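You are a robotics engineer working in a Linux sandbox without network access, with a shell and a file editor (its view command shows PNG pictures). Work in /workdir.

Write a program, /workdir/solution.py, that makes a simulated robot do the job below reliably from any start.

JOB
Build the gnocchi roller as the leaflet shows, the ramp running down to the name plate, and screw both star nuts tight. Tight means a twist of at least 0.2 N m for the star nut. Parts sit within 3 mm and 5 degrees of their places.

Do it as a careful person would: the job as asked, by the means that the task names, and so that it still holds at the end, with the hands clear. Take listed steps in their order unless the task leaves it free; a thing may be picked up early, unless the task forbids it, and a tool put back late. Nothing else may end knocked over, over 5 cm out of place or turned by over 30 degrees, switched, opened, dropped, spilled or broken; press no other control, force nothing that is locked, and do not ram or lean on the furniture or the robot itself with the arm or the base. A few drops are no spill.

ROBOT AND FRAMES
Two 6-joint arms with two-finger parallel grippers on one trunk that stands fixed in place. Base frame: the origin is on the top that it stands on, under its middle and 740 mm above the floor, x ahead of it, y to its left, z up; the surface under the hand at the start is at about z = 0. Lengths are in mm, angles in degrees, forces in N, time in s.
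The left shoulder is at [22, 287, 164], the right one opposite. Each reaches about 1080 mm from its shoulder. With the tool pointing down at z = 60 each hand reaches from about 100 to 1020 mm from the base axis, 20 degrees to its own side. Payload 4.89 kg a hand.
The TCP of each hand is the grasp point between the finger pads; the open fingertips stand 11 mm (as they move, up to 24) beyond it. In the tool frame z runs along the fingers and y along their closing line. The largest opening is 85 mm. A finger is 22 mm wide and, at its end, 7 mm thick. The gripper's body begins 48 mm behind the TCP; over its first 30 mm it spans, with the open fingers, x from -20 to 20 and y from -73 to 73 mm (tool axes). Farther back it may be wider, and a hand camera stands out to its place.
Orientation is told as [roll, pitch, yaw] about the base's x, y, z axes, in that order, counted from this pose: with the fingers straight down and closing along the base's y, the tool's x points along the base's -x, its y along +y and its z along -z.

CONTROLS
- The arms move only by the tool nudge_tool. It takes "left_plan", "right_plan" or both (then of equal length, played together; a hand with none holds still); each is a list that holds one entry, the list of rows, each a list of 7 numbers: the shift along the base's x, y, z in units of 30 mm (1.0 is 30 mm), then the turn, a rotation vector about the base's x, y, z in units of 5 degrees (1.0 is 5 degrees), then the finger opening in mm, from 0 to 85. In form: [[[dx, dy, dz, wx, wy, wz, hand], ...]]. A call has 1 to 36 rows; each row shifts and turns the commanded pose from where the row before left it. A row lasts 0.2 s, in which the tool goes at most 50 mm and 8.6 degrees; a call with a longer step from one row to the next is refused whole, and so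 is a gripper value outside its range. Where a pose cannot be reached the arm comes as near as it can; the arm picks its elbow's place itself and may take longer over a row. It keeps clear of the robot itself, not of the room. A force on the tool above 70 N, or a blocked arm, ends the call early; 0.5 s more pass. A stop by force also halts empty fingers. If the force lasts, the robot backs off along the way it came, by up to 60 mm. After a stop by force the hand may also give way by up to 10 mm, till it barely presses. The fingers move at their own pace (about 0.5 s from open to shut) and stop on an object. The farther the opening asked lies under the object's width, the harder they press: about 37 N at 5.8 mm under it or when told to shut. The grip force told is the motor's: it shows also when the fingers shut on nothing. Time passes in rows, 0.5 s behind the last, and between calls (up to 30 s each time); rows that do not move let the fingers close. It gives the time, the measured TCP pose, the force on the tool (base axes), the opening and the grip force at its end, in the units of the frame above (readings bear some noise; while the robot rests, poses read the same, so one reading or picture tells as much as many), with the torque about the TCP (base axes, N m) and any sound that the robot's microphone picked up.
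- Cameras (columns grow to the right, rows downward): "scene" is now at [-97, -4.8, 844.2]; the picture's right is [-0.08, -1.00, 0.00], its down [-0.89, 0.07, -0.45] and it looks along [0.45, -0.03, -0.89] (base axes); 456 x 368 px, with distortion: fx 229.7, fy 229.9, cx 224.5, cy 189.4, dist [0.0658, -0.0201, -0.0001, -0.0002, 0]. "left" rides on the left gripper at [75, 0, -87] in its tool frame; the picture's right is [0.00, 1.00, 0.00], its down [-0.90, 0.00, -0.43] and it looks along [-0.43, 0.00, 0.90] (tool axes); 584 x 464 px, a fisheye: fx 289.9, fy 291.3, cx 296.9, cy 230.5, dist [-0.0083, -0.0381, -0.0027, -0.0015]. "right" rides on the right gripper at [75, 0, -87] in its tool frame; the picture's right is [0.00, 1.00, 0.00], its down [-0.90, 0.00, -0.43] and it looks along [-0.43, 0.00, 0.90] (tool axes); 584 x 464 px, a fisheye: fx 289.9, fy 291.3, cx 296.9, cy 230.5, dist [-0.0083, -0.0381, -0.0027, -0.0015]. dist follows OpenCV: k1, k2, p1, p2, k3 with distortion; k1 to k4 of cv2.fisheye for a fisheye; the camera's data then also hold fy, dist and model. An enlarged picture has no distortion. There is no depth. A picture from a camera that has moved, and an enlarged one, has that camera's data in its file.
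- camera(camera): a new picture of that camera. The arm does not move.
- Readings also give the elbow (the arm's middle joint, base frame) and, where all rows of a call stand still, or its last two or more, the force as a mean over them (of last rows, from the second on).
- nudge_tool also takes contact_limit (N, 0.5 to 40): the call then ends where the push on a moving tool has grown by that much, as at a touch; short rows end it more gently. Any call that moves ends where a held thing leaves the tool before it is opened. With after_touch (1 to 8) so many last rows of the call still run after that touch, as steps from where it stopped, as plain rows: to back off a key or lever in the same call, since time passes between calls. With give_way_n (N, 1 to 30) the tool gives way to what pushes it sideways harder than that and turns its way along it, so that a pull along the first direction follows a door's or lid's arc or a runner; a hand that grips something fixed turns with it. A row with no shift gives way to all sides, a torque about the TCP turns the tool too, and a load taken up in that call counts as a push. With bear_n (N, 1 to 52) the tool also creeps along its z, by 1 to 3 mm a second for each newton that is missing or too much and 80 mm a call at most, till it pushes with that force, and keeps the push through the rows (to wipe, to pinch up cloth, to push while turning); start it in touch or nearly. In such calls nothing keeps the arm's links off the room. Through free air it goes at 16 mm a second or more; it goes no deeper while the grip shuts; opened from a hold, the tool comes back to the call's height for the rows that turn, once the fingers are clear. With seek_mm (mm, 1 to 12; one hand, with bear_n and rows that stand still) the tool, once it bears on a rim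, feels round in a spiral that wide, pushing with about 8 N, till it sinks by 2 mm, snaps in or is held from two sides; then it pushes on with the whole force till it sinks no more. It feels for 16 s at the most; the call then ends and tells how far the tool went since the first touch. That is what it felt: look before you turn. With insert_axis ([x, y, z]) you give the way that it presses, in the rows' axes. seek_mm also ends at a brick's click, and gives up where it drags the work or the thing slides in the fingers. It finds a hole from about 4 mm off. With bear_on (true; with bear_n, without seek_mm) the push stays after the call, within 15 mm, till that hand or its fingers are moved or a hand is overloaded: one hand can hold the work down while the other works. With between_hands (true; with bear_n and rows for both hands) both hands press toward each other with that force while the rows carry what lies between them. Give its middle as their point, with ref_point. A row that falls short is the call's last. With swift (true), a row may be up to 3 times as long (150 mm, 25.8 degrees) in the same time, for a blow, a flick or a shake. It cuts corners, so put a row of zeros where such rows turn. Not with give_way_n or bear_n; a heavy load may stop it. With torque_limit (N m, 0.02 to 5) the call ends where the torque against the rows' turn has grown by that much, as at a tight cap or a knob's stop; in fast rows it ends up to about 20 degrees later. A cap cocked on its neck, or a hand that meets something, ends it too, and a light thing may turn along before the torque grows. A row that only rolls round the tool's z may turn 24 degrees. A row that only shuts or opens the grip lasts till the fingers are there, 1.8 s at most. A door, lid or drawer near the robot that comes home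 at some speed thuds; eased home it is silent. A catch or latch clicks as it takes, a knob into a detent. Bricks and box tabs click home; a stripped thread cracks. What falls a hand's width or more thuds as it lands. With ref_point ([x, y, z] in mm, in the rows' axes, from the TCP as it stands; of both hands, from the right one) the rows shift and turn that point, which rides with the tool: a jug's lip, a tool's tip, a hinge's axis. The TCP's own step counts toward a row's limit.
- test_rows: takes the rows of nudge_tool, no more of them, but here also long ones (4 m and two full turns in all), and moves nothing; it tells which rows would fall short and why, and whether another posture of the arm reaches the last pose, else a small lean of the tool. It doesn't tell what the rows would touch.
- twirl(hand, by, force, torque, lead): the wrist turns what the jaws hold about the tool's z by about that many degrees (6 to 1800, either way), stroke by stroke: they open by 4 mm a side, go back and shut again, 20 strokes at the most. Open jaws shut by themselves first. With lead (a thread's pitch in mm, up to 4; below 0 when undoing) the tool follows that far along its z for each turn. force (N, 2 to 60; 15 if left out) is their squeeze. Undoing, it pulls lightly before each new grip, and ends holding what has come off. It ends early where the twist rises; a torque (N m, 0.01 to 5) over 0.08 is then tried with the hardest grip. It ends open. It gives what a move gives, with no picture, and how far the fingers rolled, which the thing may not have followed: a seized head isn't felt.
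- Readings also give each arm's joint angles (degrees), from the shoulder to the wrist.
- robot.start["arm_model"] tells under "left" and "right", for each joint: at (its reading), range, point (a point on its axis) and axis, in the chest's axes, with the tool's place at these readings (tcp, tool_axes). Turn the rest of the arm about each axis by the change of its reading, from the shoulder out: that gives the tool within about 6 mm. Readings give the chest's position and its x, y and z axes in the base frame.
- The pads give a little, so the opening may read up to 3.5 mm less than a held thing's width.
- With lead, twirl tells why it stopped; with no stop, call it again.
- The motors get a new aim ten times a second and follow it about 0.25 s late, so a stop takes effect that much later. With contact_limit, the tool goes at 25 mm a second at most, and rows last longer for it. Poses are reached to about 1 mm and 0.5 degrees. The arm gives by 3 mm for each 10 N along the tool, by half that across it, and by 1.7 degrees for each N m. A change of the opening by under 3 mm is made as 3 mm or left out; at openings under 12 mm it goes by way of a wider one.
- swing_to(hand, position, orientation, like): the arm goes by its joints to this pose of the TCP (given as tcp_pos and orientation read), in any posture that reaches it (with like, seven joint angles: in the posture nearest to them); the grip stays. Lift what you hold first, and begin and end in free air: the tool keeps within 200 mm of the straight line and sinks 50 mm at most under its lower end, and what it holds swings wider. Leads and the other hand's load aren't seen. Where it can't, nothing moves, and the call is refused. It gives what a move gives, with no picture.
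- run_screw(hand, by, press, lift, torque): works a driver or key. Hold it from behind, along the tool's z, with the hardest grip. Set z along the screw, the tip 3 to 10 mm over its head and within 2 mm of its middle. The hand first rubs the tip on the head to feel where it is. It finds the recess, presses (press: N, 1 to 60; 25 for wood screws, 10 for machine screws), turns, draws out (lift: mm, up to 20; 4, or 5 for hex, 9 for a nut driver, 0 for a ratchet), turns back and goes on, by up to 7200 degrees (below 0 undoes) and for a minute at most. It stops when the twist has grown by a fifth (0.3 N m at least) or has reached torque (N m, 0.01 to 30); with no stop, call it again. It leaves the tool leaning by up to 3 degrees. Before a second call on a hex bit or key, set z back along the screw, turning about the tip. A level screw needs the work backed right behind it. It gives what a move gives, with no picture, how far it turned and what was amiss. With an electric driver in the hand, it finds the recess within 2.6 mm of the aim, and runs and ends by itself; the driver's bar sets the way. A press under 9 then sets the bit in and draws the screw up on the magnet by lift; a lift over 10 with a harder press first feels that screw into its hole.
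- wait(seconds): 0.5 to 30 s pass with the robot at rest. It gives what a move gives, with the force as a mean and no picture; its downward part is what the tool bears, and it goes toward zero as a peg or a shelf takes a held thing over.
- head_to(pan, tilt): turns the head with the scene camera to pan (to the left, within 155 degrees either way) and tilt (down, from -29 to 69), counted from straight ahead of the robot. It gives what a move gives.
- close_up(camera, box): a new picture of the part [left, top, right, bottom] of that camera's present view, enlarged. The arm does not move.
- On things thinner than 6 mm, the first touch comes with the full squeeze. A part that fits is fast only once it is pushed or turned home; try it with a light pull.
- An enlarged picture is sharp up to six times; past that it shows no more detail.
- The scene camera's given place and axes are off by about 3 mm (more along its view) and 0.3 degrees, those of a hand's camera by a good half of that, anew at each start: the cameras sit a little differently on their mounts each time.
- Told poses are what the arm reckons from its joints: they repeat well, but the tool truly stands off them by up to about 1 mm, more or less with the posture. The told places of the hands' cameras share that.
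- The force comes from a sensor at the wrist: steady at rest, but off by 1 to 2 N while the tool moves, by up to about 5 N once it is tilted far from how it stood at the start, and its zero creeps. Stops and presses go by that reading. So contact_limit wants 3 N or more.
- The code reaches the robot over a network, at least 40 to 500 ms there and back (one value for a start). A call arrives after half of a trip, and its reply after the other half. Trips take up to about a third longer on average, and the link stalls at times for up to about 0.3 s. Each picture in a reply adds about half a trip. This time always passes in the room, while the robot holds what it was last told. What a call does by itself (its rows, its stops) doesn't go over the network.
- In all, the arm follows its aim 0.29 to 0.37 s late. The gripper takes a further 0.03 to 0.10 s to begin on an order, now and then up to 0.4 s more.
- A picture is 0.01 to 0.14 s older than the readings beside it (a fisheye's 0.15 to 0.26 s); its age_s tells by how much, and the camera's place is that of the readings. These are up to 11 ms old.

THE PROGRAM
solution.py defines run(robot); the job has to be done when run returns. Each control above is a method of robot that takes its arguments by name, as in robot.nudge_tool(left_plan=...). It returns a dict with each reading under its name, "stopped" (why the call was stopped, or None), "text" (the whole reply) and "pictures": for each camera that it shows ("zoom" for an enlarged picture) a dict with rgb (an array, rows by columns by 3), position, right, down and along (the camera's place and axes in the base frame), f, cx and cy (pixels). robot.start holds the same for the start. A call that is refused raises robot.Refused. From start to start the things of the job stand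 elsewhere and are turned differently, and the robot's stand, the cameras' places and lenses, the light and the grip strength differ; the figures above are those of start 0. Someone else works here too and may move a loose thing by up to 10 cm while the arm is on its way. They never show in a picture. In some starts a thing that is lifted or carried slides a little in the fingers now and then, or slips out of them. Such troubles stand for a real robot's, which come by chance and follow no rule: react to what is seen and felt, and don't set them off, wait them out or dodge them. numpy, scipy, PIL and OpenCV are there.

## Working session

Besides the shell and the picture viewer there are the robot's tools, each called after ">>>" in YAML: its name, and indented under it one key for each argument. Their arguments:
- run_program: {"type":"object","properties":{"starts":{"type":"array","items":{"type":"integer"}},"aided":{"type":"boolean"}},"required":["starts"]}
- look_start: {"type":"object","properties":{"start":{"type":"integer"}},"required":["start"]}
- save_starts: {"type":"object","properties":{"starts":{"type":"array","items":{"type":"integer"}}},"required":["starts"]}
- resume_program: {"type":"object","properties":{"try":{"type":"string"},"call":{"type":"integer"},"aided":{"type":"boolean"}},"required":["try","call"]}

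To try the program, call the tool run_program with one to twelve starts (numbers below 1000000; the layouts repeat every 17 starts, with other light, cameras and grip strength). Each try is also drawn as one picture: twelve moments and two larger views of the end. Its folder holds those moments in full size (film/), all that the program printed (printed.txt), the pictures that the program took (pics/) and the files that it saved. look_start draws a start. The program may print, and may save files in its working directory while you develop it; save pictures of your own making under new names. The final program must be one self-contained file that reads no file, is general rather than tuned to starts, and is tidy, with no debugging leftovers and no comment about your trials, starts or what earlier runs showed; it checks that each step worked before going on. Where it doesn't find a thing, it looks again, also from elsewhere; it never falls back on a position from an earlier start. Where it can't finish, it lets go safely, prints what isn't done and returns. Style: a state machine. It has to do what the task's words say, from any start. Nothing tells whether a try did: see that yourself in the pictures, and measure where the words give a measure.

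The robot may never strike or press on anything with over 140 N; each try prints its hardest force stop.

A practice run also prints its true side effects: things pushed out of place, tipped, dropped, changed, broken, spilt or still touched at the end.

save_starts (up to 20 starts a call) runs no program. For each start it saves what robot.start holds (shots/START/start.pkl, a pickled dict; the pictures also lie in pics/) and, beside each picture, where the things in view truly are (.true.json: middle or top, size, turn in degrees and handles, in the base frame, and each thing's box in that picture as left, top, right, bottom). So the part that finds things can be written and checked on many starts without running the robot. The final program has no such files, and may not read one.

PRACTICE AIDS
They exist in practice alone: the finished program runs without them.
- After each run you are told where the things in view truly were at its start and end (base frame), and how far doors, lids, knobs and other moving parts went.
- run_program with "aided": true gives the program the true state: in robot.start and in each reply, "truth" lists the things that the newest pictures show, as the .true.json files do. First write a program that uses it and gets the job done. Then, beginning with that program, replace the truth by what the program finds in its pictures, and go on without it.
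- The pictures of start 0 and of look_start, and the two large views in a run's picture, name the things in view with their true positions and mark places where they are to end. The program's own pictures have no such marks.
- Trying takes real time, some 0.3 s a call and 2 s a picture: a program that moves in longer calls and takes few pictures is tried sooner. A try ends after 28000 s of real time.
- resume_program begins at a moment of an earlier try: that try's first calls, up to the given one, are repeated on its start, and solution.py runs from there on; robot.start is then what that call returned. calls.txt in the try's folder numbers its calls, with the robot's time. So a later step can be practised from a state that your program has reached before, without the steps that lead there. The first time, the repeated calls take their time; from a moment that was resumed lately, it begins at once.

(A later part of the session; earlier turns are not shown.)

View /workdir/view/a.png

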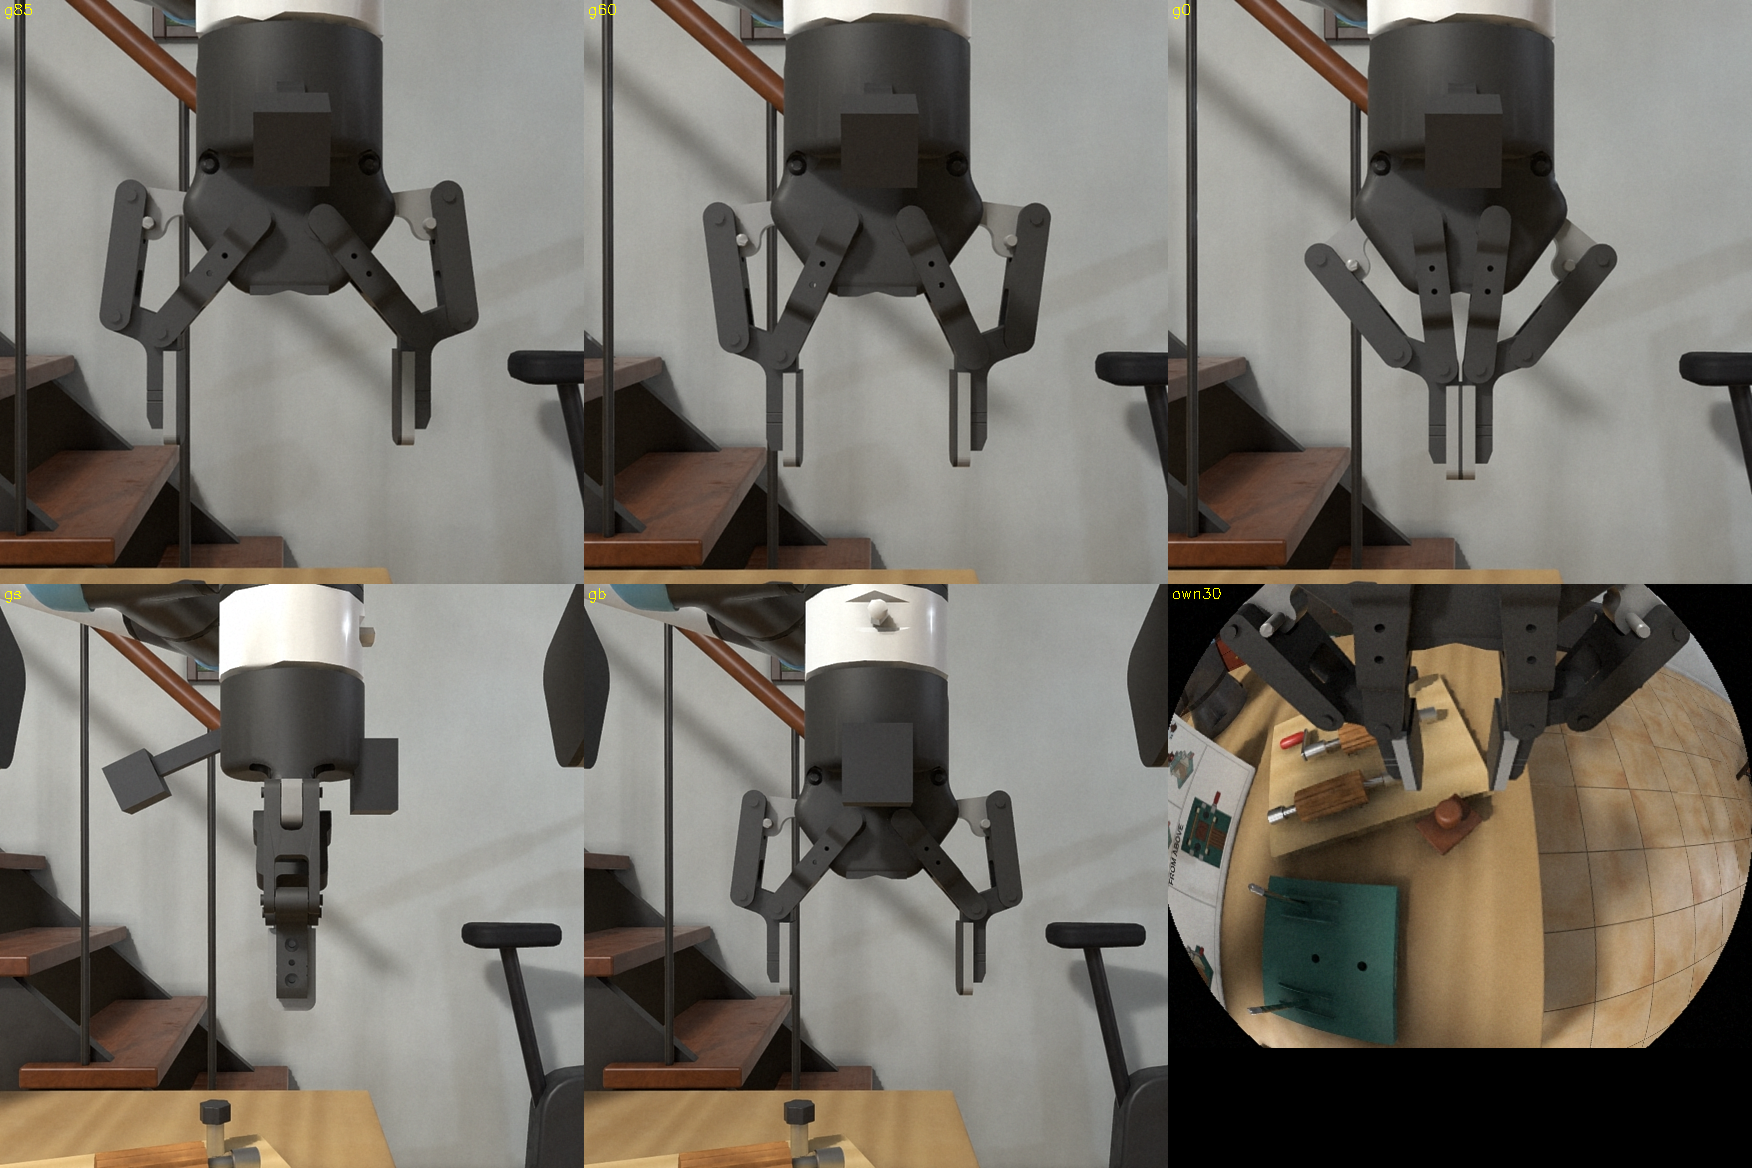

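```bash
cd /workdir && ls -la . src dev runs view | head -150 && wc -l src/* dev/*.py
```

```text
.:
total 44
drwxr-xr-x  9 agent agent 4096 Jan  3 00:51 .
drwxr-xr-x 22 root  root  4096 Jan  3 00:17 ..
drwxr-xr-x  2 agent agent 4096 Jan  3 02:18 dev
drwxr-xr-x  2 agent agent 4096 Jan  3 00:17 pics
drwxr-xr-x 16 agent agent 4096 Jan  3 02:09 runs
drwxr-xr-x 19 agent agent 4096 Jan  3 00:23 shots
-rw-r--r--  1 agent agent 5006 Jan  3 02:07 solution.py
drwxr-xr-x  2 agent agent 4096 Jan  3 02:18 src
drwxr-xr-x  3 agent agent 4096 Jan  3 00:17 start0
drwxr-xr-x  2 agent agent 4096 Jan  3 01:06 view

dev:
total 52
drwxr-xr-x 2 agent agent 4096 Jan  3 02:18 .
drwxr-xr-x 9 agent agent 4096 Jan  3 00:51 ..
-rw-r--r-- 1 agent agent 1199 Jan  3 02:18 common.py
-rw-r--r-- 1 agent agent 5972 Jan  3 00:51 dimfit.py
-rw-r--r-- 1 agent agent 1650 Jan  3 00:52 ex1.py
-rw-r--r-- 1 agent agent 1935 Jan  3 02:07 ex2.py
-rw-r--r-- 1 agent agent 3071 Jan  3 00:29 lib0.py
-rw-r--r-- 1 agent agent  514 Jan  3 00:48 meas.py
-rw-r--r-- 1 agent agent  691 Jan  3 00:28 mont.py
-rw-r--r-- 1 agent agent 3170 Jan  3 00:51 pmodels.py
-rw-r--r-- 1 agent agent 1154 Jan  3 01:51 t_arm.py
-rw-r--r-- 1 agent agent 3186 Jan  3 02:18 t_col.py

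runs:
total 64
drwxr-xr-x 16 agent agent 4096 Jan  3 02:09 .
drwxr-xr-x  9 agent agent 4096 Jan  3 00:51 ..
drwxr-xr-x  3 agent agent 4096 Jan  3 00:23 002_start1
drwxr-xr-x  4 agent agent 4096 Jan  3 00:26 003_start1
drwxr-xr-x  4 agent agent 4096 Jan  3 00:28 004_start1
drwxr-xr-x  4 agent agent 4096 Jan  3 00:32 005_start1
drwxr-xr-x  4 agent agent 4096 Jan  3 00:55 006_start1
drwxr-xr-x  4 agent agent 4096 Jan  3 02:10 007_start0
drwxr-xr-x  4 agent agent 4096 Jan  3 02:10 007_start15
drwxr-xr-x  4 agent agent 4096 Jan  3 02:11 007_start16
drwxr-xr-x  4 agent agent 4096 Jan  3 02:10 007_start2
drwxr-xr-x  4 agent agent 4096 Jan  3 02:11 007_start3
drwxr-xr-x  4 agent agent 4096 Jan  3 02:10 007_start4
drwxr-xr-x  4 agent agent 4096 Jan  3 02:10 007_start7
drwxr-xr-x  4 agent agent 4096 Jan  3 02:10 007_start8
drwxr-xr-x  4 agent agent 4096 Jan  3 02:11 007_start9

src:
total 48
drwxr-xr-x 2 agent agent  4096 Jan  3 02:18 .
drwxr-xr-x 9 agent agent  4096 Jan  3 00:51 ..
-rw-r--r-- 1 agent agent 10260 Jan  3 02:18 a_geom.py
-rw-r--r-- 1 agent agent  5346 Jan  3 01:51 b_shapes.py
-rw-r--r-- 1 agent agent  6240 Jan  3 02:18 c_arm.py
-rw-r--r-- 1 agent agent  8782 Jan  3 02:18 d_view.py

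view:
total 17508
drwxr-xr-x 2 agent agent    4096 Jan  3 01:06 .
drwxr-xr-x 9 agent agent    4096 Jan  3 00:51 ..
-rw-r--r-- 1 agent agent 2814410 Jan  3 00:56 a.png
-rw-r--r-- 1 agent agent 3038270 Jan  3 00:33 b.png
-rw-r--r-- 1 agent agent 1939937 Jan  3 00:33 c.png
-rw-r--r-- 1 agent agent 1040934 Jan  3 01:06 d.png
-rw-r--r-- 1 agent agent  503743 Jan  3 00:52 o_base_a.png
-rw-r--r-- 1 agent agent  545914 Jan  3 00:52 o_base_b.png
-rw-r--r-- 1 agent agent  565157 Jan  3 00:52 o_base_c.png
-rw-r--r-- 1 agent agent  568882 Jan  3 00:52 o_base_d.png
-rw-r--r-- 1 agent agent  486707 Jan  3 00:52 o_fr_a.png
-rw-r--r-- 1 agent agent  446210 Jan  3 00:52 o_fr_b.png
-rw-r--r-- 1 agent agent  479582 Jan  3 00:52 o_fr_c.png
-rw-r--r-- 1 agent agent  436782 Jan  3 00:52 o_hop_a.png
-rw-r--r-- 1 agent agent  439777 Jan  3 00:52 o_hop_b.png
-rw-r--r-- 1 agent agent  473922 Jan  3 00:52 o_nut_a.png
-rw-r--r-- 1 agent agent  484141 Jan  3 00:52 o_nut_c.png
-rw-r--r-- 1 agent agent  486631 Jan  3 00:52 o_pus_a.png
-rw-r--r-- 1 agent agent  499270 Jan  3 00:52 o_pus_c.png
-rw-r--r-- 1 agent agent  444368 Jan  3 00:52 o_ramp_b.png
-rw-r--r-- 1 agent agent  509354 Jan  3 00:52 o_rod.png
-rw-r--r-- 1 agent agent  556044 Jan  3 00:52 o_rol_a.png
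-rw-r--r-- 1 agent agent  543649 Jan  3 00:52 o_rol_b.png
-rw-r--r-- 1 agent agent  579504 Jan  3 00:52 o_rol_c.png
  265 src/a_geom.py
  126 src/b_shapes.py
  120 src/c_arm.py
  171 src/d_view.py
   20 dev/common.py
   80 dev/dimfit.py
   29 dev/ex1.py
   33 dev/ex2.py
   58 dev/lib0.py
   12 dev/meas.py
   15 dev/mont.py
   49 dev/pmodels.py
   11 dev/t_arm.py
   48 dev/t_col.py
 1037 total
```

```bash
cd /workdir && cat src/a_geom.py src/b_shapes.py
```

```text
"""Builds the gnocchi roller: ramp, side frames, rollers, hopper, star nuts and dough pusher.

Parts are found by matching solid models to the camera pictures. Each part is measured in the
fingers and against the base before it is set in. A state machine takes the leaflet's steps.
Lengths are in mm, angles in degrees, forces in N; poses are 4 x 4 matrices in the base frame.
"""
import collections
import functools
import itertools
from dataclasses import dataclass, field

import cv2
import numpy as np
from scipy.spatial import ConvexHull
from scipy.spatial.transform import Rotation


# ---------------------------------------------------------------- poses

UP = np.array([0.0, 0.0, 1.0])


def shift(x=0.0, y=0.0, z=0.0):
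    pose = np.eye(4)
    pose[:3, 3] = x, y, z
    return pose


def turn(vector):
    pose = np.eye(4)
    pose[:3, :3] = Rotation.from_rotvec(vector, degrees=True).as_matrix()
    return pose


def rot_x(angle):
    return turn([angle, 0, 0])


def rot_y(angle):
    return turn([0, angle, 0])


def rot_z(angle):
    return turn([0, 0, angle])


def inv(pose):
    out = np.eye(4)
    out[:3, :3] = pose[:3, :3].T
    out[:3, 3] = -pose[:3, :3].T @ pose[:3, 3]
    return out


def apply(pose, points):
    return np.asarray(points, float) @ pose[:3, :3].T + pose[:3, 3]


def unit(vectors):
    vectors = np.asarray(vectors, float)
    return vectors / (np.linalg.norm(vectors, axis=-1, keepdims=True) + 1e-12)


def rotvec(pose):
    return Rotation.from_matrix(pose[:3, :3]).as_rotvec(degrees=True)


def twist(six):
    """The small motion with shift six[:3] and rotation vector six[3:]."""
    return shift(*six[:3]) @ turn(six[3:])


def untwist(pose):
    return np.r_[pose[:3, 3], rotvec(pose)]


def heading(vector):
    return float(np.degrees(np.arctan2(vector[1], vector[0])))


def angle_between(a, b):
    return float(np.degrees(np.arccos(np.clip(unit(a) @ unit(b), -1, 1))))


def wrap(angle):
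    return (angle + 180) % 360 - 180


def about(point, motion):
    """The motion, taken about a point instead of the origin."""
    return shift(*point) @ motion @ shift(*-np.asarray(point, float))


def aligning(a, b):
    """The shortest turn that takes direction a to direction b."""
    return turn(unit(np.cross(a, b)) * angle_between(a, b))


def lifted(pose, height):
    return shift(z=height) @ pose


# ---------------------------------------------------------------- solid models

def circle(radius, count=24):
    angles = np.arange(count) * 2 * np.pi / count
    return radius * np.c_[np.cos(angles), np.sin(angles)]


def rectangle(x, y):
    return np.array([[-x, -y], [x, -y], [x, y], [-x, y]], float)


def level(outline, z):
    return np.c_[outline, np.full(len(outline), float(z))]


Solid = collections.namedtuple("Solid", "normals offsets middle radius corners")


class Hulls:
    """A set of convex solids, for lines of sight and for clearances."""

    def __init__(self, solids=()):
        self.solids = list(solids)

    def add(self, corners):
        planes = ConvexHull(corners).equations
        planes = planes[np.unique(planes.round(4), axis=0, return_index=True)[1]]
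        middle = (corners.min(0) + corners.max(0)) / 2
        radius = np.linalg.norm(corners - middle, axis=1).max()
        self.solids.append(Solid(planes[:, :3], planes[:, 3], middle, radius, corners))

    def moved(self, pose):
        out = Hulls()
        for normals, offsets, middle, radius, corners in self.solids:
            normals = normals @ pose[:3, :3].T
            out.solids.append(Solid(normals, offsets - normals @ pose[:3, 3], apply(pose, middle), radius,
                                    apply(pose, corners)))
        return out

    def __add__(self, other):
        return Hulls(self.solids + other.solids)

    def hides(self, points, eye, margin=-0.2):
        """Which points are hidden from the eye."""
        hidden = np.zeros(len(points), bool)
        sight = eye - points
        length = np.einsum("ij,ij->i", sight, sight)
        for normals, offsets, middle, radius, _ in self.solids:
            share = np.clip(np.einsum("ij,ij->i", middle - points, sight) / length, 0, 1)
            miss = np.linalg.norm(points + share[:, None] * sight - middle, axis=1)
            near = np.flatnonzero((miss < radius + abs(margin)) & ~hidden)
            if len(near):
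                height = points[near] @ normals.T + offsets - margin
                slope = sight[near] @ normals.T
                slope[np.abs(slope) < 1e-9] = 1e-9
                cross = -height / slope
                enter = np.where(slope < 0, cross, 0).max(1).clip(0)
                leave = np.where(slope > 0, cross, 1).min(1).clip(None, 1)
                hidden[near] = enter < leave
        return hidden

    def distance(self, points, reach=30.0):
        """Each point's distance to the nearest solid, up to reach and never overrated; below 0 inside."""
        gap = np.full(len(points), reach)
        x, y, z = np.ascontiguousarray(points.T)
        low, high = points.min(0) - reach, points.max(0) + reach
        for solid in self.solids:
            a, b = solid.corners.min(0), solid.corners.max(0)
            if np.all(a < high) and np.all(b > low):
                a, b = a - reach, b + reach
                near = np.flatnonzero((z < b[2]) & (z > a[2]) & (x < b[0]) & (x > a[0]) & (y < b[1]) & (y > a[1]))
                if len(near):
                    gap[near] = np.minimum(gap[near], (points[near] @ solid.normals.T + solid.offsets).max(1))
        return gap


class Shape:
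    """A rigid thing: its edges for matching, its skin for colours, its hulls for clearances."""

    def __init__(self):
        self.hulls = Hulls()
        self.lines = []
        self.faces = []

    def line(self, a, b, sides=None):
        """An edge; with the two faces' normals it shows only where it is the outline."""
        self.lines.append(np.r_[a, b, np.zeros(6) if sides is None else np.r_[sides[0], sides[1]]])

    def loop(self, corners):
        for a, b in zip(corners, np.roll(corners, -1, 0)):
            self.line(a, b)

    def loft(self, low, high, colour, place=np.eye(4), smooth=False, rims=(True, True), solid=True):
        """The body between two anticlockwise outlines."""
        low, high = apply(place, low), apply(place, high)
        next_low, next_high = np.roll(low, -1, 0), np.roll(high, -1, 0)
        normals = unit(np.cross(next_low - low + next_high - high, high - low + next_high - next_low))
        for i in range(len(low)):
            self.line(low[i], high[i], (normals[i - 1], normals[i]) if smooth else None)
        for outline, shown in zip((low, high), rims):
            if shown:
                self.loop(outline)
        if solid:
            self.hulls.add(np.r_[low, high])
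            for i in range(len(low)):
                self.faces.append((low[i], next_low[i], next_high[i], high[i], colour))
            for outline in (low[::-1], high):
                middle = outline.mean(0)
                self.faces += [(a, b, middle, middle, colour) for a, b in zip(outline, np.roll(outline, -1, 0))]

    def prism(self, outline, z0, z1, colour, place=np.eye(4), **options):
        self.loft(level(outline, z0), level(outline, z1), colour, place, **options)

    def core(self, outline, z0, z1, colour, place=np.eye(4)):
        """A convex piece of a body whose edges are drawn apart."""
        count = len(self.lines)
        self.prism(outline, z0, z1, colour, place)
        del self.lines[count:]

    def cone(self, r0, r1, z0, z1, colour, place=np.eye(4), rims=(True, True)):
        self.loft(level(circle(r0), z0), level(circle(r1), z1), colour, place, smooth=True, rims=rims)

    def bore(self, radius, x, y, z):
        self.loop(level(circle(radius, 16) + [x, y], z))

    def finish(self, spacing=1.6, skin_spacing=4.0):
        lines = np.array(self.lines)
        lengths = np.linalg.norm(lines[:, 3:6] - lines[:, :3], axis=1)
        counts = np.maximum(1, np.round(lengths / spacing)).astype(int)
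        self.edge_line = np.repeat(np.arange(len(lines)), counts)
        self.edge_share = np.concatenate([(np.arange(n) + 0.5) / n for n in counts])
        picked = lines[self.edge_line]
        self.edge_points = picked[:, :3] + self.edge_share[:, None] * (picked[:, 3:6] - picked[:, :3])
        self.edge_ways = unit(picked[:, 3:6] - picked[:, :3])
        self.edge_sides = picked[:, 6:].reshape(-1, 2, 3)
        self.edge_lengths = (lengths / counts)[self.edge_line]
        quads = np.array([face[:4] for face in self.faces])
        areas = np.cross(quads[:, 2] - quads[:, 0], quads[:, 3] - quads[:, 1]) / 2
        total = np.cumsum(np.linalg.norm(areas, axis=1))
        count = int(total[-1] / skin_spacing ** 2)
        which = np.searchsorted(total, (np.arange(count) + 0.5) * total[-1] / count)
        u, v = (np.arange(count) * 0.7549 % 1)[:, None], (np.arange(count) * 0.5698 % 1)[:, None]
        a, b, c, d = quads[which].transpose(1, 0, 2)
        v = np.where(np.all(c == d, axis=1, keepdims=True), 1 - np.sqrt(v), v)
        points = (a + u * (b - a)) * (1 - v) + (d + u * (c - d)) * v
        normals = unit(areas[which])
        outside = self.hulls.distance(points + 0.3 * normals) > 0
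        self.skin_points, self.skin_normals = points[outside], normals[outside]
        self.skin_colours = np.array([face[4] for face in self.faces])[which][outside]
        self.corners = quads.reshape(-1, 3)
        self.corners = self.corners[ConvexHull(self.corners).vertices]
        self.middle = (self.corners.min(0) + self.corners.max(0)) / 2
        self.radius = np.linalg.norm(self.corners - self.middle, axis=1).max()
        return self

    def edges_seen(self, eye):
        """Indices of the edge points that show from an eye given in the shape's own frame."""
        facing = np.einsum("ijk,ik->ij", self.edge_sides, eye - self.edge_points)
        shown = np.flatnonzero(facing[:, 0] * facing[:, 1] <= 0)
        return shown[~self.hulls.hides(self.edge_points[shown], eye)]

    def skin_seen(self, eye):
        shown = np.flatnonzero(np.einsum("ij,ij->i", self.skin_normals, unit(eye - self.skin_points)) > 0.25)
        return shown[~self.hulls.hides(self.skin_points[shown], eye)]


# ---------------------------------------------------------------- the things of the job

ALONG_X = rot_y(90)
SIDEWAYS = np.array([[0, 0, 1, 0], [1, 0, 0, 0], [0, 1, 0, 0], [0, 0, 0, 1.0]])
BOARD_TOP, BASE_TOP, ROD_TOP = 16.0, 20.0, 121.0
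ROD_X, ROD_Y, SLOT_Y = 49.0, 15.0, 18.5


def base_shape():
    """The name plate is on the side toward -y."""
    shape = Shape()
    shape.prism(rectangle(80, 75), 0, BASE_TOP, "teal")
    for y in (5, -45):
        shape.bore(4.75, 0, y, BASE_TOP)
    for side in (-1, 1):
        place = shift(side * ROD_X, ROD_Y)
        shape.cone(3, 3, BASE_TOP, 106, "steel", place, rims=(False, True))
        shape.cone(3, 3, 106, ROD_TOP - 1, "steel", place, rims=(False, False))
        shape.cone(3, 2, ROD_TOP - 1, ROD_TOP, "steel", place, rims=(False, True))
        for x in (-11, 11):
            shape.prism(rectangle(2, 34) + [x, 0], BASE_TOP, BASE_TOP + 3, "teal", place)
    return shape.finish()


def ramp_shape():
    """The low end is toward -y; the pegs hang under z = 0."""
    shape = Shape()
    shape.prism(np.array([(-55, 0), (55, 0), (55, 36), (39, 36), (-55, 8.0)]), -27, 27, "wood", SIDEWAYS)
    for y in (-25, 25):
        shape.cone(4, 4, -12, 0, "steel", shift(y=y), rims=(True, False))
    return shape.finish()


def frame_shape():
    shape = Shape()
    near, far = SLOT_Y - 5.6, SLOT_Y + 5.6
    half = [(45, 0), (38, 85), (far + 2.3, 85), (far, 81), (far, 60), (near, 60), (near, 81), (near - 2.3, 85)]
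    outline = np.array(half + [(-y, z) for y, z in half[::-1]], float)
    shape.prism(outline, -8, 8, "cream", SIDEWAYS, solid=False)
    shape.core(np.array([(-45, 0), (45, 0), (40, 60), (-40, 60.0)]), -8, 8, "cream", SIDEWAYS)
    shape.core(np.r_[[(-near, 59), (near, 59)], outline[6:10]], -8, 8, "cream", SIDEWAYS)
    for place in (SIDEWAYS, rot_z(180) @ SIDEWAYS):
        shape.core(np.r_[[(far, 59), (40, 59)], outline[1:4]], -8, 8, "cream", place)
    shape.bore(3.75, 0, 0, 85)
    return shape.finish()


def roller_shape(crank):
    """The axle runs along x; a crank sits at its +x end and hangs toward -z."""
    shape = Shape()
    shape.cone(17.8, 17.8, -39, 39, "wood", ALONG_X)
    for place, end in ((ALONG_X, 88 if crank else 81), (rot_z(180) @ ALONG_X, 81)):
        shape.cone(5, 5, 39, 60.6, "steel", place, rims=(False, False))
        shape.cone(8.9, 8.9, 60.6, end, "steel", place)
    if crank:
        shape.prism(rectangle(6, 29) + [0, -22.6], 88, 93, "steel", SIDEWAYS)
        place = shift(z=-45.2) @ ALONG_X
        shape.cone(6, 8, 94, 99, "red", place, rims=(False, False))
        shape.cone(8, 8, 99, 128, "red", place, rims=(False, False))
        shape.cone(8, 5.5, 128, 132, "red", place, rims=(False, True))
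    return shape.finish()


def hopper_shape():
    shape = Shape()
    for low, high, outer in ((0, 5, rectangle(63.9, 27.9)), (5, 34, rectangle(25.4, 18.4))):
        inner = rectangle(22, 15)
        shape.prism(outer, low, high, "teal", solid=False)
        for i in range(4):
            shape.core(np.array([outer[i - 1], outer[i], inner[i], inner[i - 1]]), low, high, "teal")
    for z in (0, 34):
        shape.loop(level(rectangle(22, 15), z))
    for x, z in itertools.product((-ROD_X, ROD_X), (0, 5)):
        shape.bore(4.5, x, 0, z)
    return shape.finish()


def nut_shape():
    shape = Shape()
    shape.cone(7.5, 7.5, 0, 28, "steel", rims=(True, False))
    ring = circle(1, 36)
    star = ring * (12.15 + 0.95 * np.cos(6 * np.arctan2(ring[:, 1], ring[:, 0])))[:, None]
    shape.prism(star, 28, 42, "black", smooth=True, solid=False)
    shape.core(circle(11.3), 28, 42, "black")
    return shape.finish(spacing=1.0, skin_spacing=2.5)


def pusher_shape():
    shape = Shape()
    shape.loft(level(rectangle(19, 12), 0), level(rectangle(21, 14), 3), "brown", rims=(True, True))
    shape.prism(rectangle(21, 14), 3, 29, "brown", rims=(False, False))
    shape.prism(rectangle(27, 20), 29, 33.8, "brown")
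    shape.cone(7.2, 7.2, 33.8, 41, "brown", rims=(True, False))
    for r0, r1, z0, z1 in ((7.2, 11, 41, 45), (11, 11, 45, 57.5), (11, 8.5, 57.5, 60.2)):
        shape.cone(r0, r1, z0, z1, "brown", rims=(False, False))
    return shape.finish(skin_spacing=3.0)


def board_shape(pegs=(), chocks=()):
    shape = Shape()
    shape.prism(rectangle(110, 135), 0, BOARD_TOP, "board")
    for x, y in pegs:
        shape.cone(3, 3, BOARD_TOP, 38, "board", shift(x, y), rims=(False, True))
    for (x, y), dx, dy in itertools.product(chocks, (-15, 15), (-28, 28)):
        shape.core(rectangle(3, 7) + [x + dx, y + dy], BOARD_TOP, 20, "board")
    return shape.finish(spacing=4.0, skin_spacing=10.0)


def leaflet_shape():
    """A card that leans toward +y on a foot with two struts."""
    shape = Shape()
    shape.prism(np.array([(-97, 3), (-93, 1), (59, 262), (55, 265.0)]), -210, 210, "paper", SIDEWAYS)
    shape.prism(rectangle(210, 95) + [0, 3], 0, 4, "paper", rims=(False, True))
    for x in (-126, 126):
        shape.core(np.array([(-88, 4), (88, 4), (20, 190.0)]), x - 2, x + 2, "paper", SIDEWAYS)
    return shape.finish(spacing=6.0, skin_spacing=12.0)


def mast_shape():
    shape = Shape()
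    shape.cone(52, 52, 0, 20, "black")
    shape.cone(24, 24, 20, 760, "black")
    shape.prism(rectangle(45, 26) + [22, 0], 60, 240, "black")
    return shape.finish(spacing=15.0, skin_spacing=15.0)
```

```bash
cd /workdir && cat src/c_arm.py src/d_view.py
```

```text
# ---------------------------------------------------------------- the robot's own shape

HANDS = ("left", "right")
DOWNWARD = rot_y(180)
WIDEST = 85.0
CAMERA_PLACE = np.array([75.0, 0.0, -87.0])
CAMERA_TILT = 25.5


def knuckle(gap):
    """Angle of a finger's inner link, and y and z of its far joint in the tool frame."""
    y = gap / 2 + 7.2
    angle = np.arcsin((y - 12.7) / 57.15)
    return angle, y, 57.15 * np.cos(angle) - 76.5


def fingertip(gap):
    """How far the fingertips stand beyond the TCP."""
    return knuckle(gap)[2] + 43.9


def link_outline(a, b, radius):
    points = np.r_[circle(radius, 8) + a, circle(radius, 8) + b]
    return points[ConvexHull(points).vertices]


@functools.cache
def gripper_shape(gap):
    """The gripper in the tool frame, at an opening in whole mm."""
    shape = Shape()
    angle, y, z = knuckle(gap)
    swing = np.radians(34.8) - angle
    upper, lower = (30.6 + 31.5 * np.cos(swing), -83 + 31.5 * np.sin(swing)), (y + 16.5, z - 6)
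    for place in (SIDEWAYS, rot_z(180) @ SIDEWAYS):
        shape.prism(rectangle(3.5, 18.75) + [gap / 2 + 3.5, z + 25.15], -11, 11, "black", place)
        shape.prism(rectangle(3, 18.5) + [gap / 2 + 10, z + 19], -8.5, 8.5, "black", place)
        for a, b, half in (((y, z), lower, 15), ((12.7, -76.5), (y, z), 19.5), (upper, lower, 15),
                           ((30.6, -83), upper, 7)):
            shape.prism(link_outline(a, b, 6.6), -half, half, "black", place)
    shape.prism(np.array([(-37, -103), (37, -103), (41, -78), (17, -48), (-17, -48), (-41, -78.0)]),
                -19, 19, "black", SIDEWAYS)
    shape.prism(circle(38, 12), -160, -95, "black")
    shape.prism(rectangle(13, 16) + [-43, 0], -120, -82, "black")
    shape.in_view = Hulls(shape.hulls.solids)
    shape.prism(rectangle(13, 13), -26, 0, "black", shift(*CAMERA_PLACE) @ rot_y(-CAMERA_TILT))
    shape.prism(rectangle(22, 6) + [-32, 0], -18, -6, "black", shift(*CAMERA_PLACE) @ rot_y(-CAMERA_TILT))
    shape.finish(spacing=5.0, skin_spacing=7.0)
    return shape


class Arm:
    """Where an arm's links lie for a pose of its tool, in the posture that the arm starts in."""

    wrist, hand = 100.0, 242.0

    def __init__(self, model, chest):
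        points = np.array(model["point"]) + chest
        across = np.array(model["axis"][1])
        self.root = points[0]
        self.upper, self.fore = (np.linalg.norm(np.cross(points[b] - points[a], across)) for a, b in ((1, 3), (3, 4)))
        self.offset = (points[6] - points[0]) @ across
        self.ranges = np.array(model["range"])

    def posture(self, poses):
        """For each tool pose: whether it is in reach, the wrist's roll, and the links as (from, to, radius)."""
        along = poses[:, :3, 2]
        centre = poses[:, :3, 3] - self.hand * along
        out = centre - self.root
        flat = np.hypot(out[:, 0], out[:, 1])
        bearing = np.arctan2(out[:, 1], out[:, 0]) - np.arcsin(np.clip(self.offset / flat, -1, 1))
        ahead = np.c_[np.cos(bearing), np.sin(bearing), 0 * bearing]
        across = np.cross(UP, ahead)
        stub = unit(np.cross(along, across))
        wrist = centre - self.wrist * stub
        x, z = np.einsum("ij,ij->i", wrist - self.root, ahead), wrist[:, 2] - self.root[2]
        span = np.hypot(x, z)
        bend = np.arccos(np.clip((span ** 2 - self.upper ** 2 - self.fore ** 2) / (2 * self.upper * self.fore), -1, 1))
        lean = np.arctan2(x, z) - np.arctan2(self.fore * np.sin(bend), self.upper + self.fore * np.cos(bend))
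        pitch = np.degrees(lean + bend - np.arctan2(-stub[:, 2], np.einsum("ij,ij->i", stub, ahead)))
        roll = np.degrees(np.arctan2(np.einsum("ij,ij->i", poses[:, :3, 0], np.cross(along, stub)),
                                     -np.einsum("ij,ij->i", poses[:, :3, 0], stub)))
        fine = (flat > abs(self.offset) + 40) & (np.abs(np.einsum("ij,ij->i", along, across)) < 0.93)
        for joint, angle, spare in ((1, np.degrees(lean), 20), (3, np.degrees(bend), 12), (4, pitch, 10), (6, roll, 5)):
            fine &= (angle > self.ranges[joint, 0] + spare) & (angle < self.ranges[joint, 1] - spare)
        side = np.sign(self.offset) * across
        root = np.tile(self.root, (len(poses), 1))
        elbow = root + self.upper * (np.sin(lean)[:, None] * ahead + np.cos(lean)[:, None] * UP)
        links = [(root + 38 * side, root + 158 * side, 60), (root + 138 * side, elbow + 138 * side, 50),
                 (elbow + 27 * side, elbow + 147 * side, 56), (elbow + 7 * side, wrist - 127 * side, 40),
                 (wrist - 147 * side, wrist, 42), (wrist - 10 * stub, centre, 42),
                 (centre - 20 * along, centre + 70 * along, 42)]
        return fine, roll, links

    def balls(self, poses):
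        """Reach, roll, and the links as rows of balls: centres (pose, ball, 3) and radii."""
        fine, roll, links = self.posture(poses)
        centres, radii = [], []
        for a, b, radius in links:
            count = int(np.linalg.norm(b[0] - a[0]) / 25) + 2
            centres.append(a[:, None] + np.linspace(0, 1, count)[:, None] * (b - a)[:, None])
            radii += [radius] * count
        return fine, roll, np.concatenate(centres, 1), np.array(radii, float)

    def sweep(self, start, end, step=30.0, step_angle=7.0):
        """Tool poses along a straight move, rolling the way round that the wrist allows."""
        swing = rotvec(aligning(start[:3, 2], end[:3, 2]))
        spin = rotvec(inv(turn(swing) @ start) @ end)[2]
        for total in (spin, spin - 360 * np.sign(spin)):
            count = int(max(np.linalg.norm(end[:3, 3] - start[:3, 3]) / step,
                            (np.linalg.norm(swing) + abs(total)) / step_angle)) + 1
            shares = np.linspace(0, 1, count + 1)[:, None]
            poses = np.tile(np.eye(4), (count + 1, 1, 1))
            poses[:, :3, :3] = (Rotation.from_rotvec(shares * swing, degrees=True).as_matrix() @ start[:3, :3]
                                @ Rotation.from_rotvec(shares * UP * total, degrees=True).as_matrix())
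            poses[:, :3, 3] = start[:3, 3] + shares * (end[:3, 3] - start[:3, 3])
            if np.abs(np.diff(self.posture(poses)[1])).max() < 180:
                break
        return poses


# ---------------------------------------------------------------- pictures

def camera_pose(picture):
    pose = shift(*picture["position"])
    pose[:3, :3] = Rotation.from_matrix(np.c_[picture["right"], picture["down"], picture["along"]]).as_matrix()
    return pose


def lens_pixels(lens, local):
    """Where points in a camera's own frame lie in its plain, distorted picture."""
    flat = np.hypot(local[:, 0], local[:, 1]) + 1e-9
    k = lens["dist"]
    if lens["model"] == "fisheye":
        angle = np.arctan2(flat, local[:, 2])
        radius = angle * (1 + k[0] * angle ** 2 + k[1] * angle ** 4)
    else:
        slope = np.minimum(flat / np.maximum(local[:, 2], 1), 1.6)
        radius = slope * (1 + k[0] * slope ** 2 + k[1] * slope ** 4)
    return local[:, :2] * (radius / flat)[:, None] * [lens["f"], lens["fy"]] + [lens["cx"], lens["cy"]]


class View:
    """Enlarged pictures from one place of a camera, joined, with the robot's own body masked out."""

    def __init__(self, pictures, correction=np.eye(4)):
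        self.told = camera_pose(pictures[0])
        self.correct(correction)
        self.focal = max(picture["f"] for picture in pictures)
        spans = np.array([[(np.array(corner) - [p["cx"], p["cy"]]) / p["f"] * self.focal
                           for corner in ((0, 0), p["rgb"].shape[1::-1])] for p in pictures])
        self.centre = -spans[:, 0].min(0)
        self.size = np.round(spans[:, 1].max(0) + self.centre).astype(int)
        self.rgb = np.zeros((self.size[1], self.size[0], 3), np.uint8)
        self.open = np.zeros(self.rgb.shape[:2], np.uint8)
        for picture, span in zip(pictures, spans):
            scale = self.focal / picture["f"]
            warp = np.c_[scale * np.eye(2), span[0] + self.centre]
            piece = cv2.warpAffine(picture["rgb"], warp, self.size, borderMode=cv2.BORDER_REPLICATE)
            covered = cv2.warpAffine(np.ones(picture["rgb"].shape[:2], np.uint8), warp, self.size) > 0
            self.rgb[covered], self.open[covered] = piece[covered], 1
        self.open = cv2.erode(self.open, np.ones((7, 7)), borderValue=0)
        self.tone = cv2.GaussianBlur(np.sqrt(self.rgb.astype(np.float32) + 4), (0, 0), 0.9)
        self.table_tint = np.zeros(2)

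    def correct(self, correction):
        self.pose = self.told @ correction
        self.eye = self.pose[:3, 3]

    def local(self, points):
        return (points - self.eye) @ self.pose[:3, :3]

    def project(self, points):
        local = self.local(points)
        return local[..., :2] / np.maximum(local[..., 2:], 1) * self.focal + self.centre

    def pick(self, image, pixels):
        """The image's values at these pixels, those of its border where they lie outside."""
        column = (pixels[..., 0] + 0.5).astype(np.int32).clip(0, self.size[0] - 1)
        row = (pixels[..., 1] + 0.5).astype(np.int32).clip(0, self.size[1] - 1)
        return image[row, column]

    def shows(self, points):
        return self.pick(self.open, self.project(points)) > 0

    def mask(self, corner_sets, margin):
        """Masks out convex bodies, each given by its corners."""
        for corners in corner_sets:
            depth = self.local(corners)[:, 2]
            if depth.min() > 5:
                outline = cv2.convexHull(self.project(corners).clip(-2e4, 2e4).astype(np.int32))
                cv2.fillConvexPoly(self.open, outline, 0)
                cv2.polylines(self.open, [outline], True, 0, int(2 * margin * self.focal / depth.mean()) + 3)

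    def tint(self):
        """Red against green and green against blue, as logarithms, and the brightness likewise."""
        light = 2 * np.log(cv2.GaussianBlur(self.tone, (0, 0), 0.8))
        brightness = light.mean(2)
        brightness -= np.percentile(brightness[self.open > 0], 80) if self.open.any() else 0
        return np.dstack([light[..., 0] - light[..., 1], light[..., 1] - light[..., 2], brightness])


# ---------------------------------------------------------------- fitting a model to a picture

@dataclass
class Sighting:
    """A fitted pose, with the share and the length (mm) of the model's edges that the picture bears out."""
    pose: np.ndarray
    edges: float = 0.0
    length: float = 0.0
    colour: float = 0.0


def edges_in_view(shape, pose, view, others):
    shown = shape.edges_seen(apply(inv(pose), view.eye))
    shown = shown[view.shows(apply(pose, shape.edge_points[shown]))]
    return shown[~others.hides(apply(pose, shape.edge_points[shown]), view.eye, 0.5)]


def match_edges(shape, shown, pose, view, reach):
    """For model edge points: the way across the edge, how far the picture's edge lies that way (within
    reach), how clear it is, the length that each point stands for, and the size of a pixel there."""
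    points = apply(pose, shape.edge_points[shown])
    sight = points - view.eye
    across = np.cross(unit(sight), shape.edge_ways[shown] @ pose[:3, :3].T)
    lengths = shape.edge_lengths[shown] * np.linalg.norm(across, axis=1)
    across = unit(across)
    pixels = view.project(points)
    tangents = unit(view.project(points + 0.1 * np.cross(across, unit(sight))) - pixels)
    normals = np.c_[-tangents[:, 1], tangents[:, 0]]
    gain = np.einsum("ij,ij->i", view.project(points + 0.1 * across) - pixels, normals) / 0.1
    normals *= np.sign(gain)[:, None]
    pixel = 1 / np.maximum(np.abs(gain), 1e-3)
    span = max(reach / np.median(pixel), 2.0)
    steps = np.arange(-np.ceil(span) - 1, np.ceil(span) + 1.5)
    grid = (pixels[:, None] + steps[:, None] * normals[:, None]).astype(np.float32)
    profile = sum(cv2.remap(view.tone, grid + np.float32(k * tangents[:, None]), None, cv2.INTER_LINEAR,
                            borderMode=cv2.BORDER_REPLICATE) for k in (-3, -1.5, 0, 1.5, 3)) / 5
    slope = np.linalg.norm(np.diff(profile, axis=1), axis=2)
    steps = steps[:-1] + 0.5
    peaks = (slope[:, 1:-1] >= slope[:, :-2]) & (slope[:, 1:-1] > slope[:, 2:])
    merit = peaks * np.sqrt(np.clip(slope[:, 1:-1] - 0.06, 0, 0.6)) * np.exp(-(steps[1:-1] / span) ** 2)
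    best, rows = merit.argmax(1) + 1, np.arange(len(points))
    before, peak, after = slope[rows, best - 1], slope[rows, best], slope[rows, best + 1]
    offsets = steps[best] + 0.5 * (before - after) / np.minimum(before - 2 * peak + after, -1e-6)
    clear = (merit.max(1) > 0) * np.clip((peak - 0.08) / 0.2, 0, 1)
    return points, across, np.clip(offsets, -span - 1, span + 1) * pixel, clear, lengths, pixel


def edge_equations(shape, shown, pose, view, reach, frame):
    """Normal equations for a small motion of the shape, taken in the given frame."""
    points, across, offsets, clear, lengths, pixel = match_edges(shape, shown, pose, view, reach)
    ways = across @ frame[:3, :3]
    rows = np.c_[ways, np.radians(np.cross(apply(inv(frame), points), ways))]
    spread = 0.3 * reach + 0.3 * pixel
    weights = clear * lengths / 4 / (spread ** 2 + pixel ** 2 / 4) / (1 + (offsets / spread) ** 2) ** 1.5
    return rows.T @ (rows * weights[:, None]), rows.T @ (weights * offsets)


def fit(shape, pose, views, others, slack, axes=np.eye(4), reaches=(5, 3, 2, 1.2, 0.8, 0.6)):
    """Moves a pose till the shape's edges lie on those in the pictures. Slack tells how unsure the pose is,
    as shifts along and turns about the given axes, through the shape's middle."""
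    frame = shift(*apply(pose, shape.middle) - axes[:3, 3]) @ axes
    stiffness = 1 / np.square(slack)
    start, moved, shown, shown_at = pose, np.zeros(6), None, None
    for reach in np.repeat(reaches, 2):
        if shown is None or np.abs(moved - shown_at).max() > 2:
            shown, shown_at = [edges_in_view(shape, pose, view, others) for view in views], moved
        matrix, vector = np.diag(stiffness), -stiffness * moved
        for view, indices in zip(views, shown):
            if len(indices):
                more = edge_equations(shape, indices, pose, view, reach, frame @ shift(*moved[:3]))
                matrix, vector = matrix + more[0], vector + more[1]
        step = np.linalg.solve(matrix, vector)
        moved = untwist(shift(*moved[:3] + step[:3]) @ turn(step[3:]) @ turn(moved[3:]))
        pose = frame @ twist(moved) @ inv(frame) @ start
    return judge(shape, pose, views, others)


def judge(shape, pose, views, others):
    """How well the pictures bear out a pose."""
    found = total = 0.0
    for view in views:
        shown = edges_in_view(shape, pose, view, others)
        if len(shown):
            _, _, offsets, clear, lengths, pixel = match_edges(shape, shown, pose, view, 0.8)
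            found += np.sum(lengths * clear * np.exp(-(offsets / (0.45 + 0.7 * pixel)) ** 2))
            total += lengths.sum()
    return Sighting(pose, found / max(total, 1.0), found)
```

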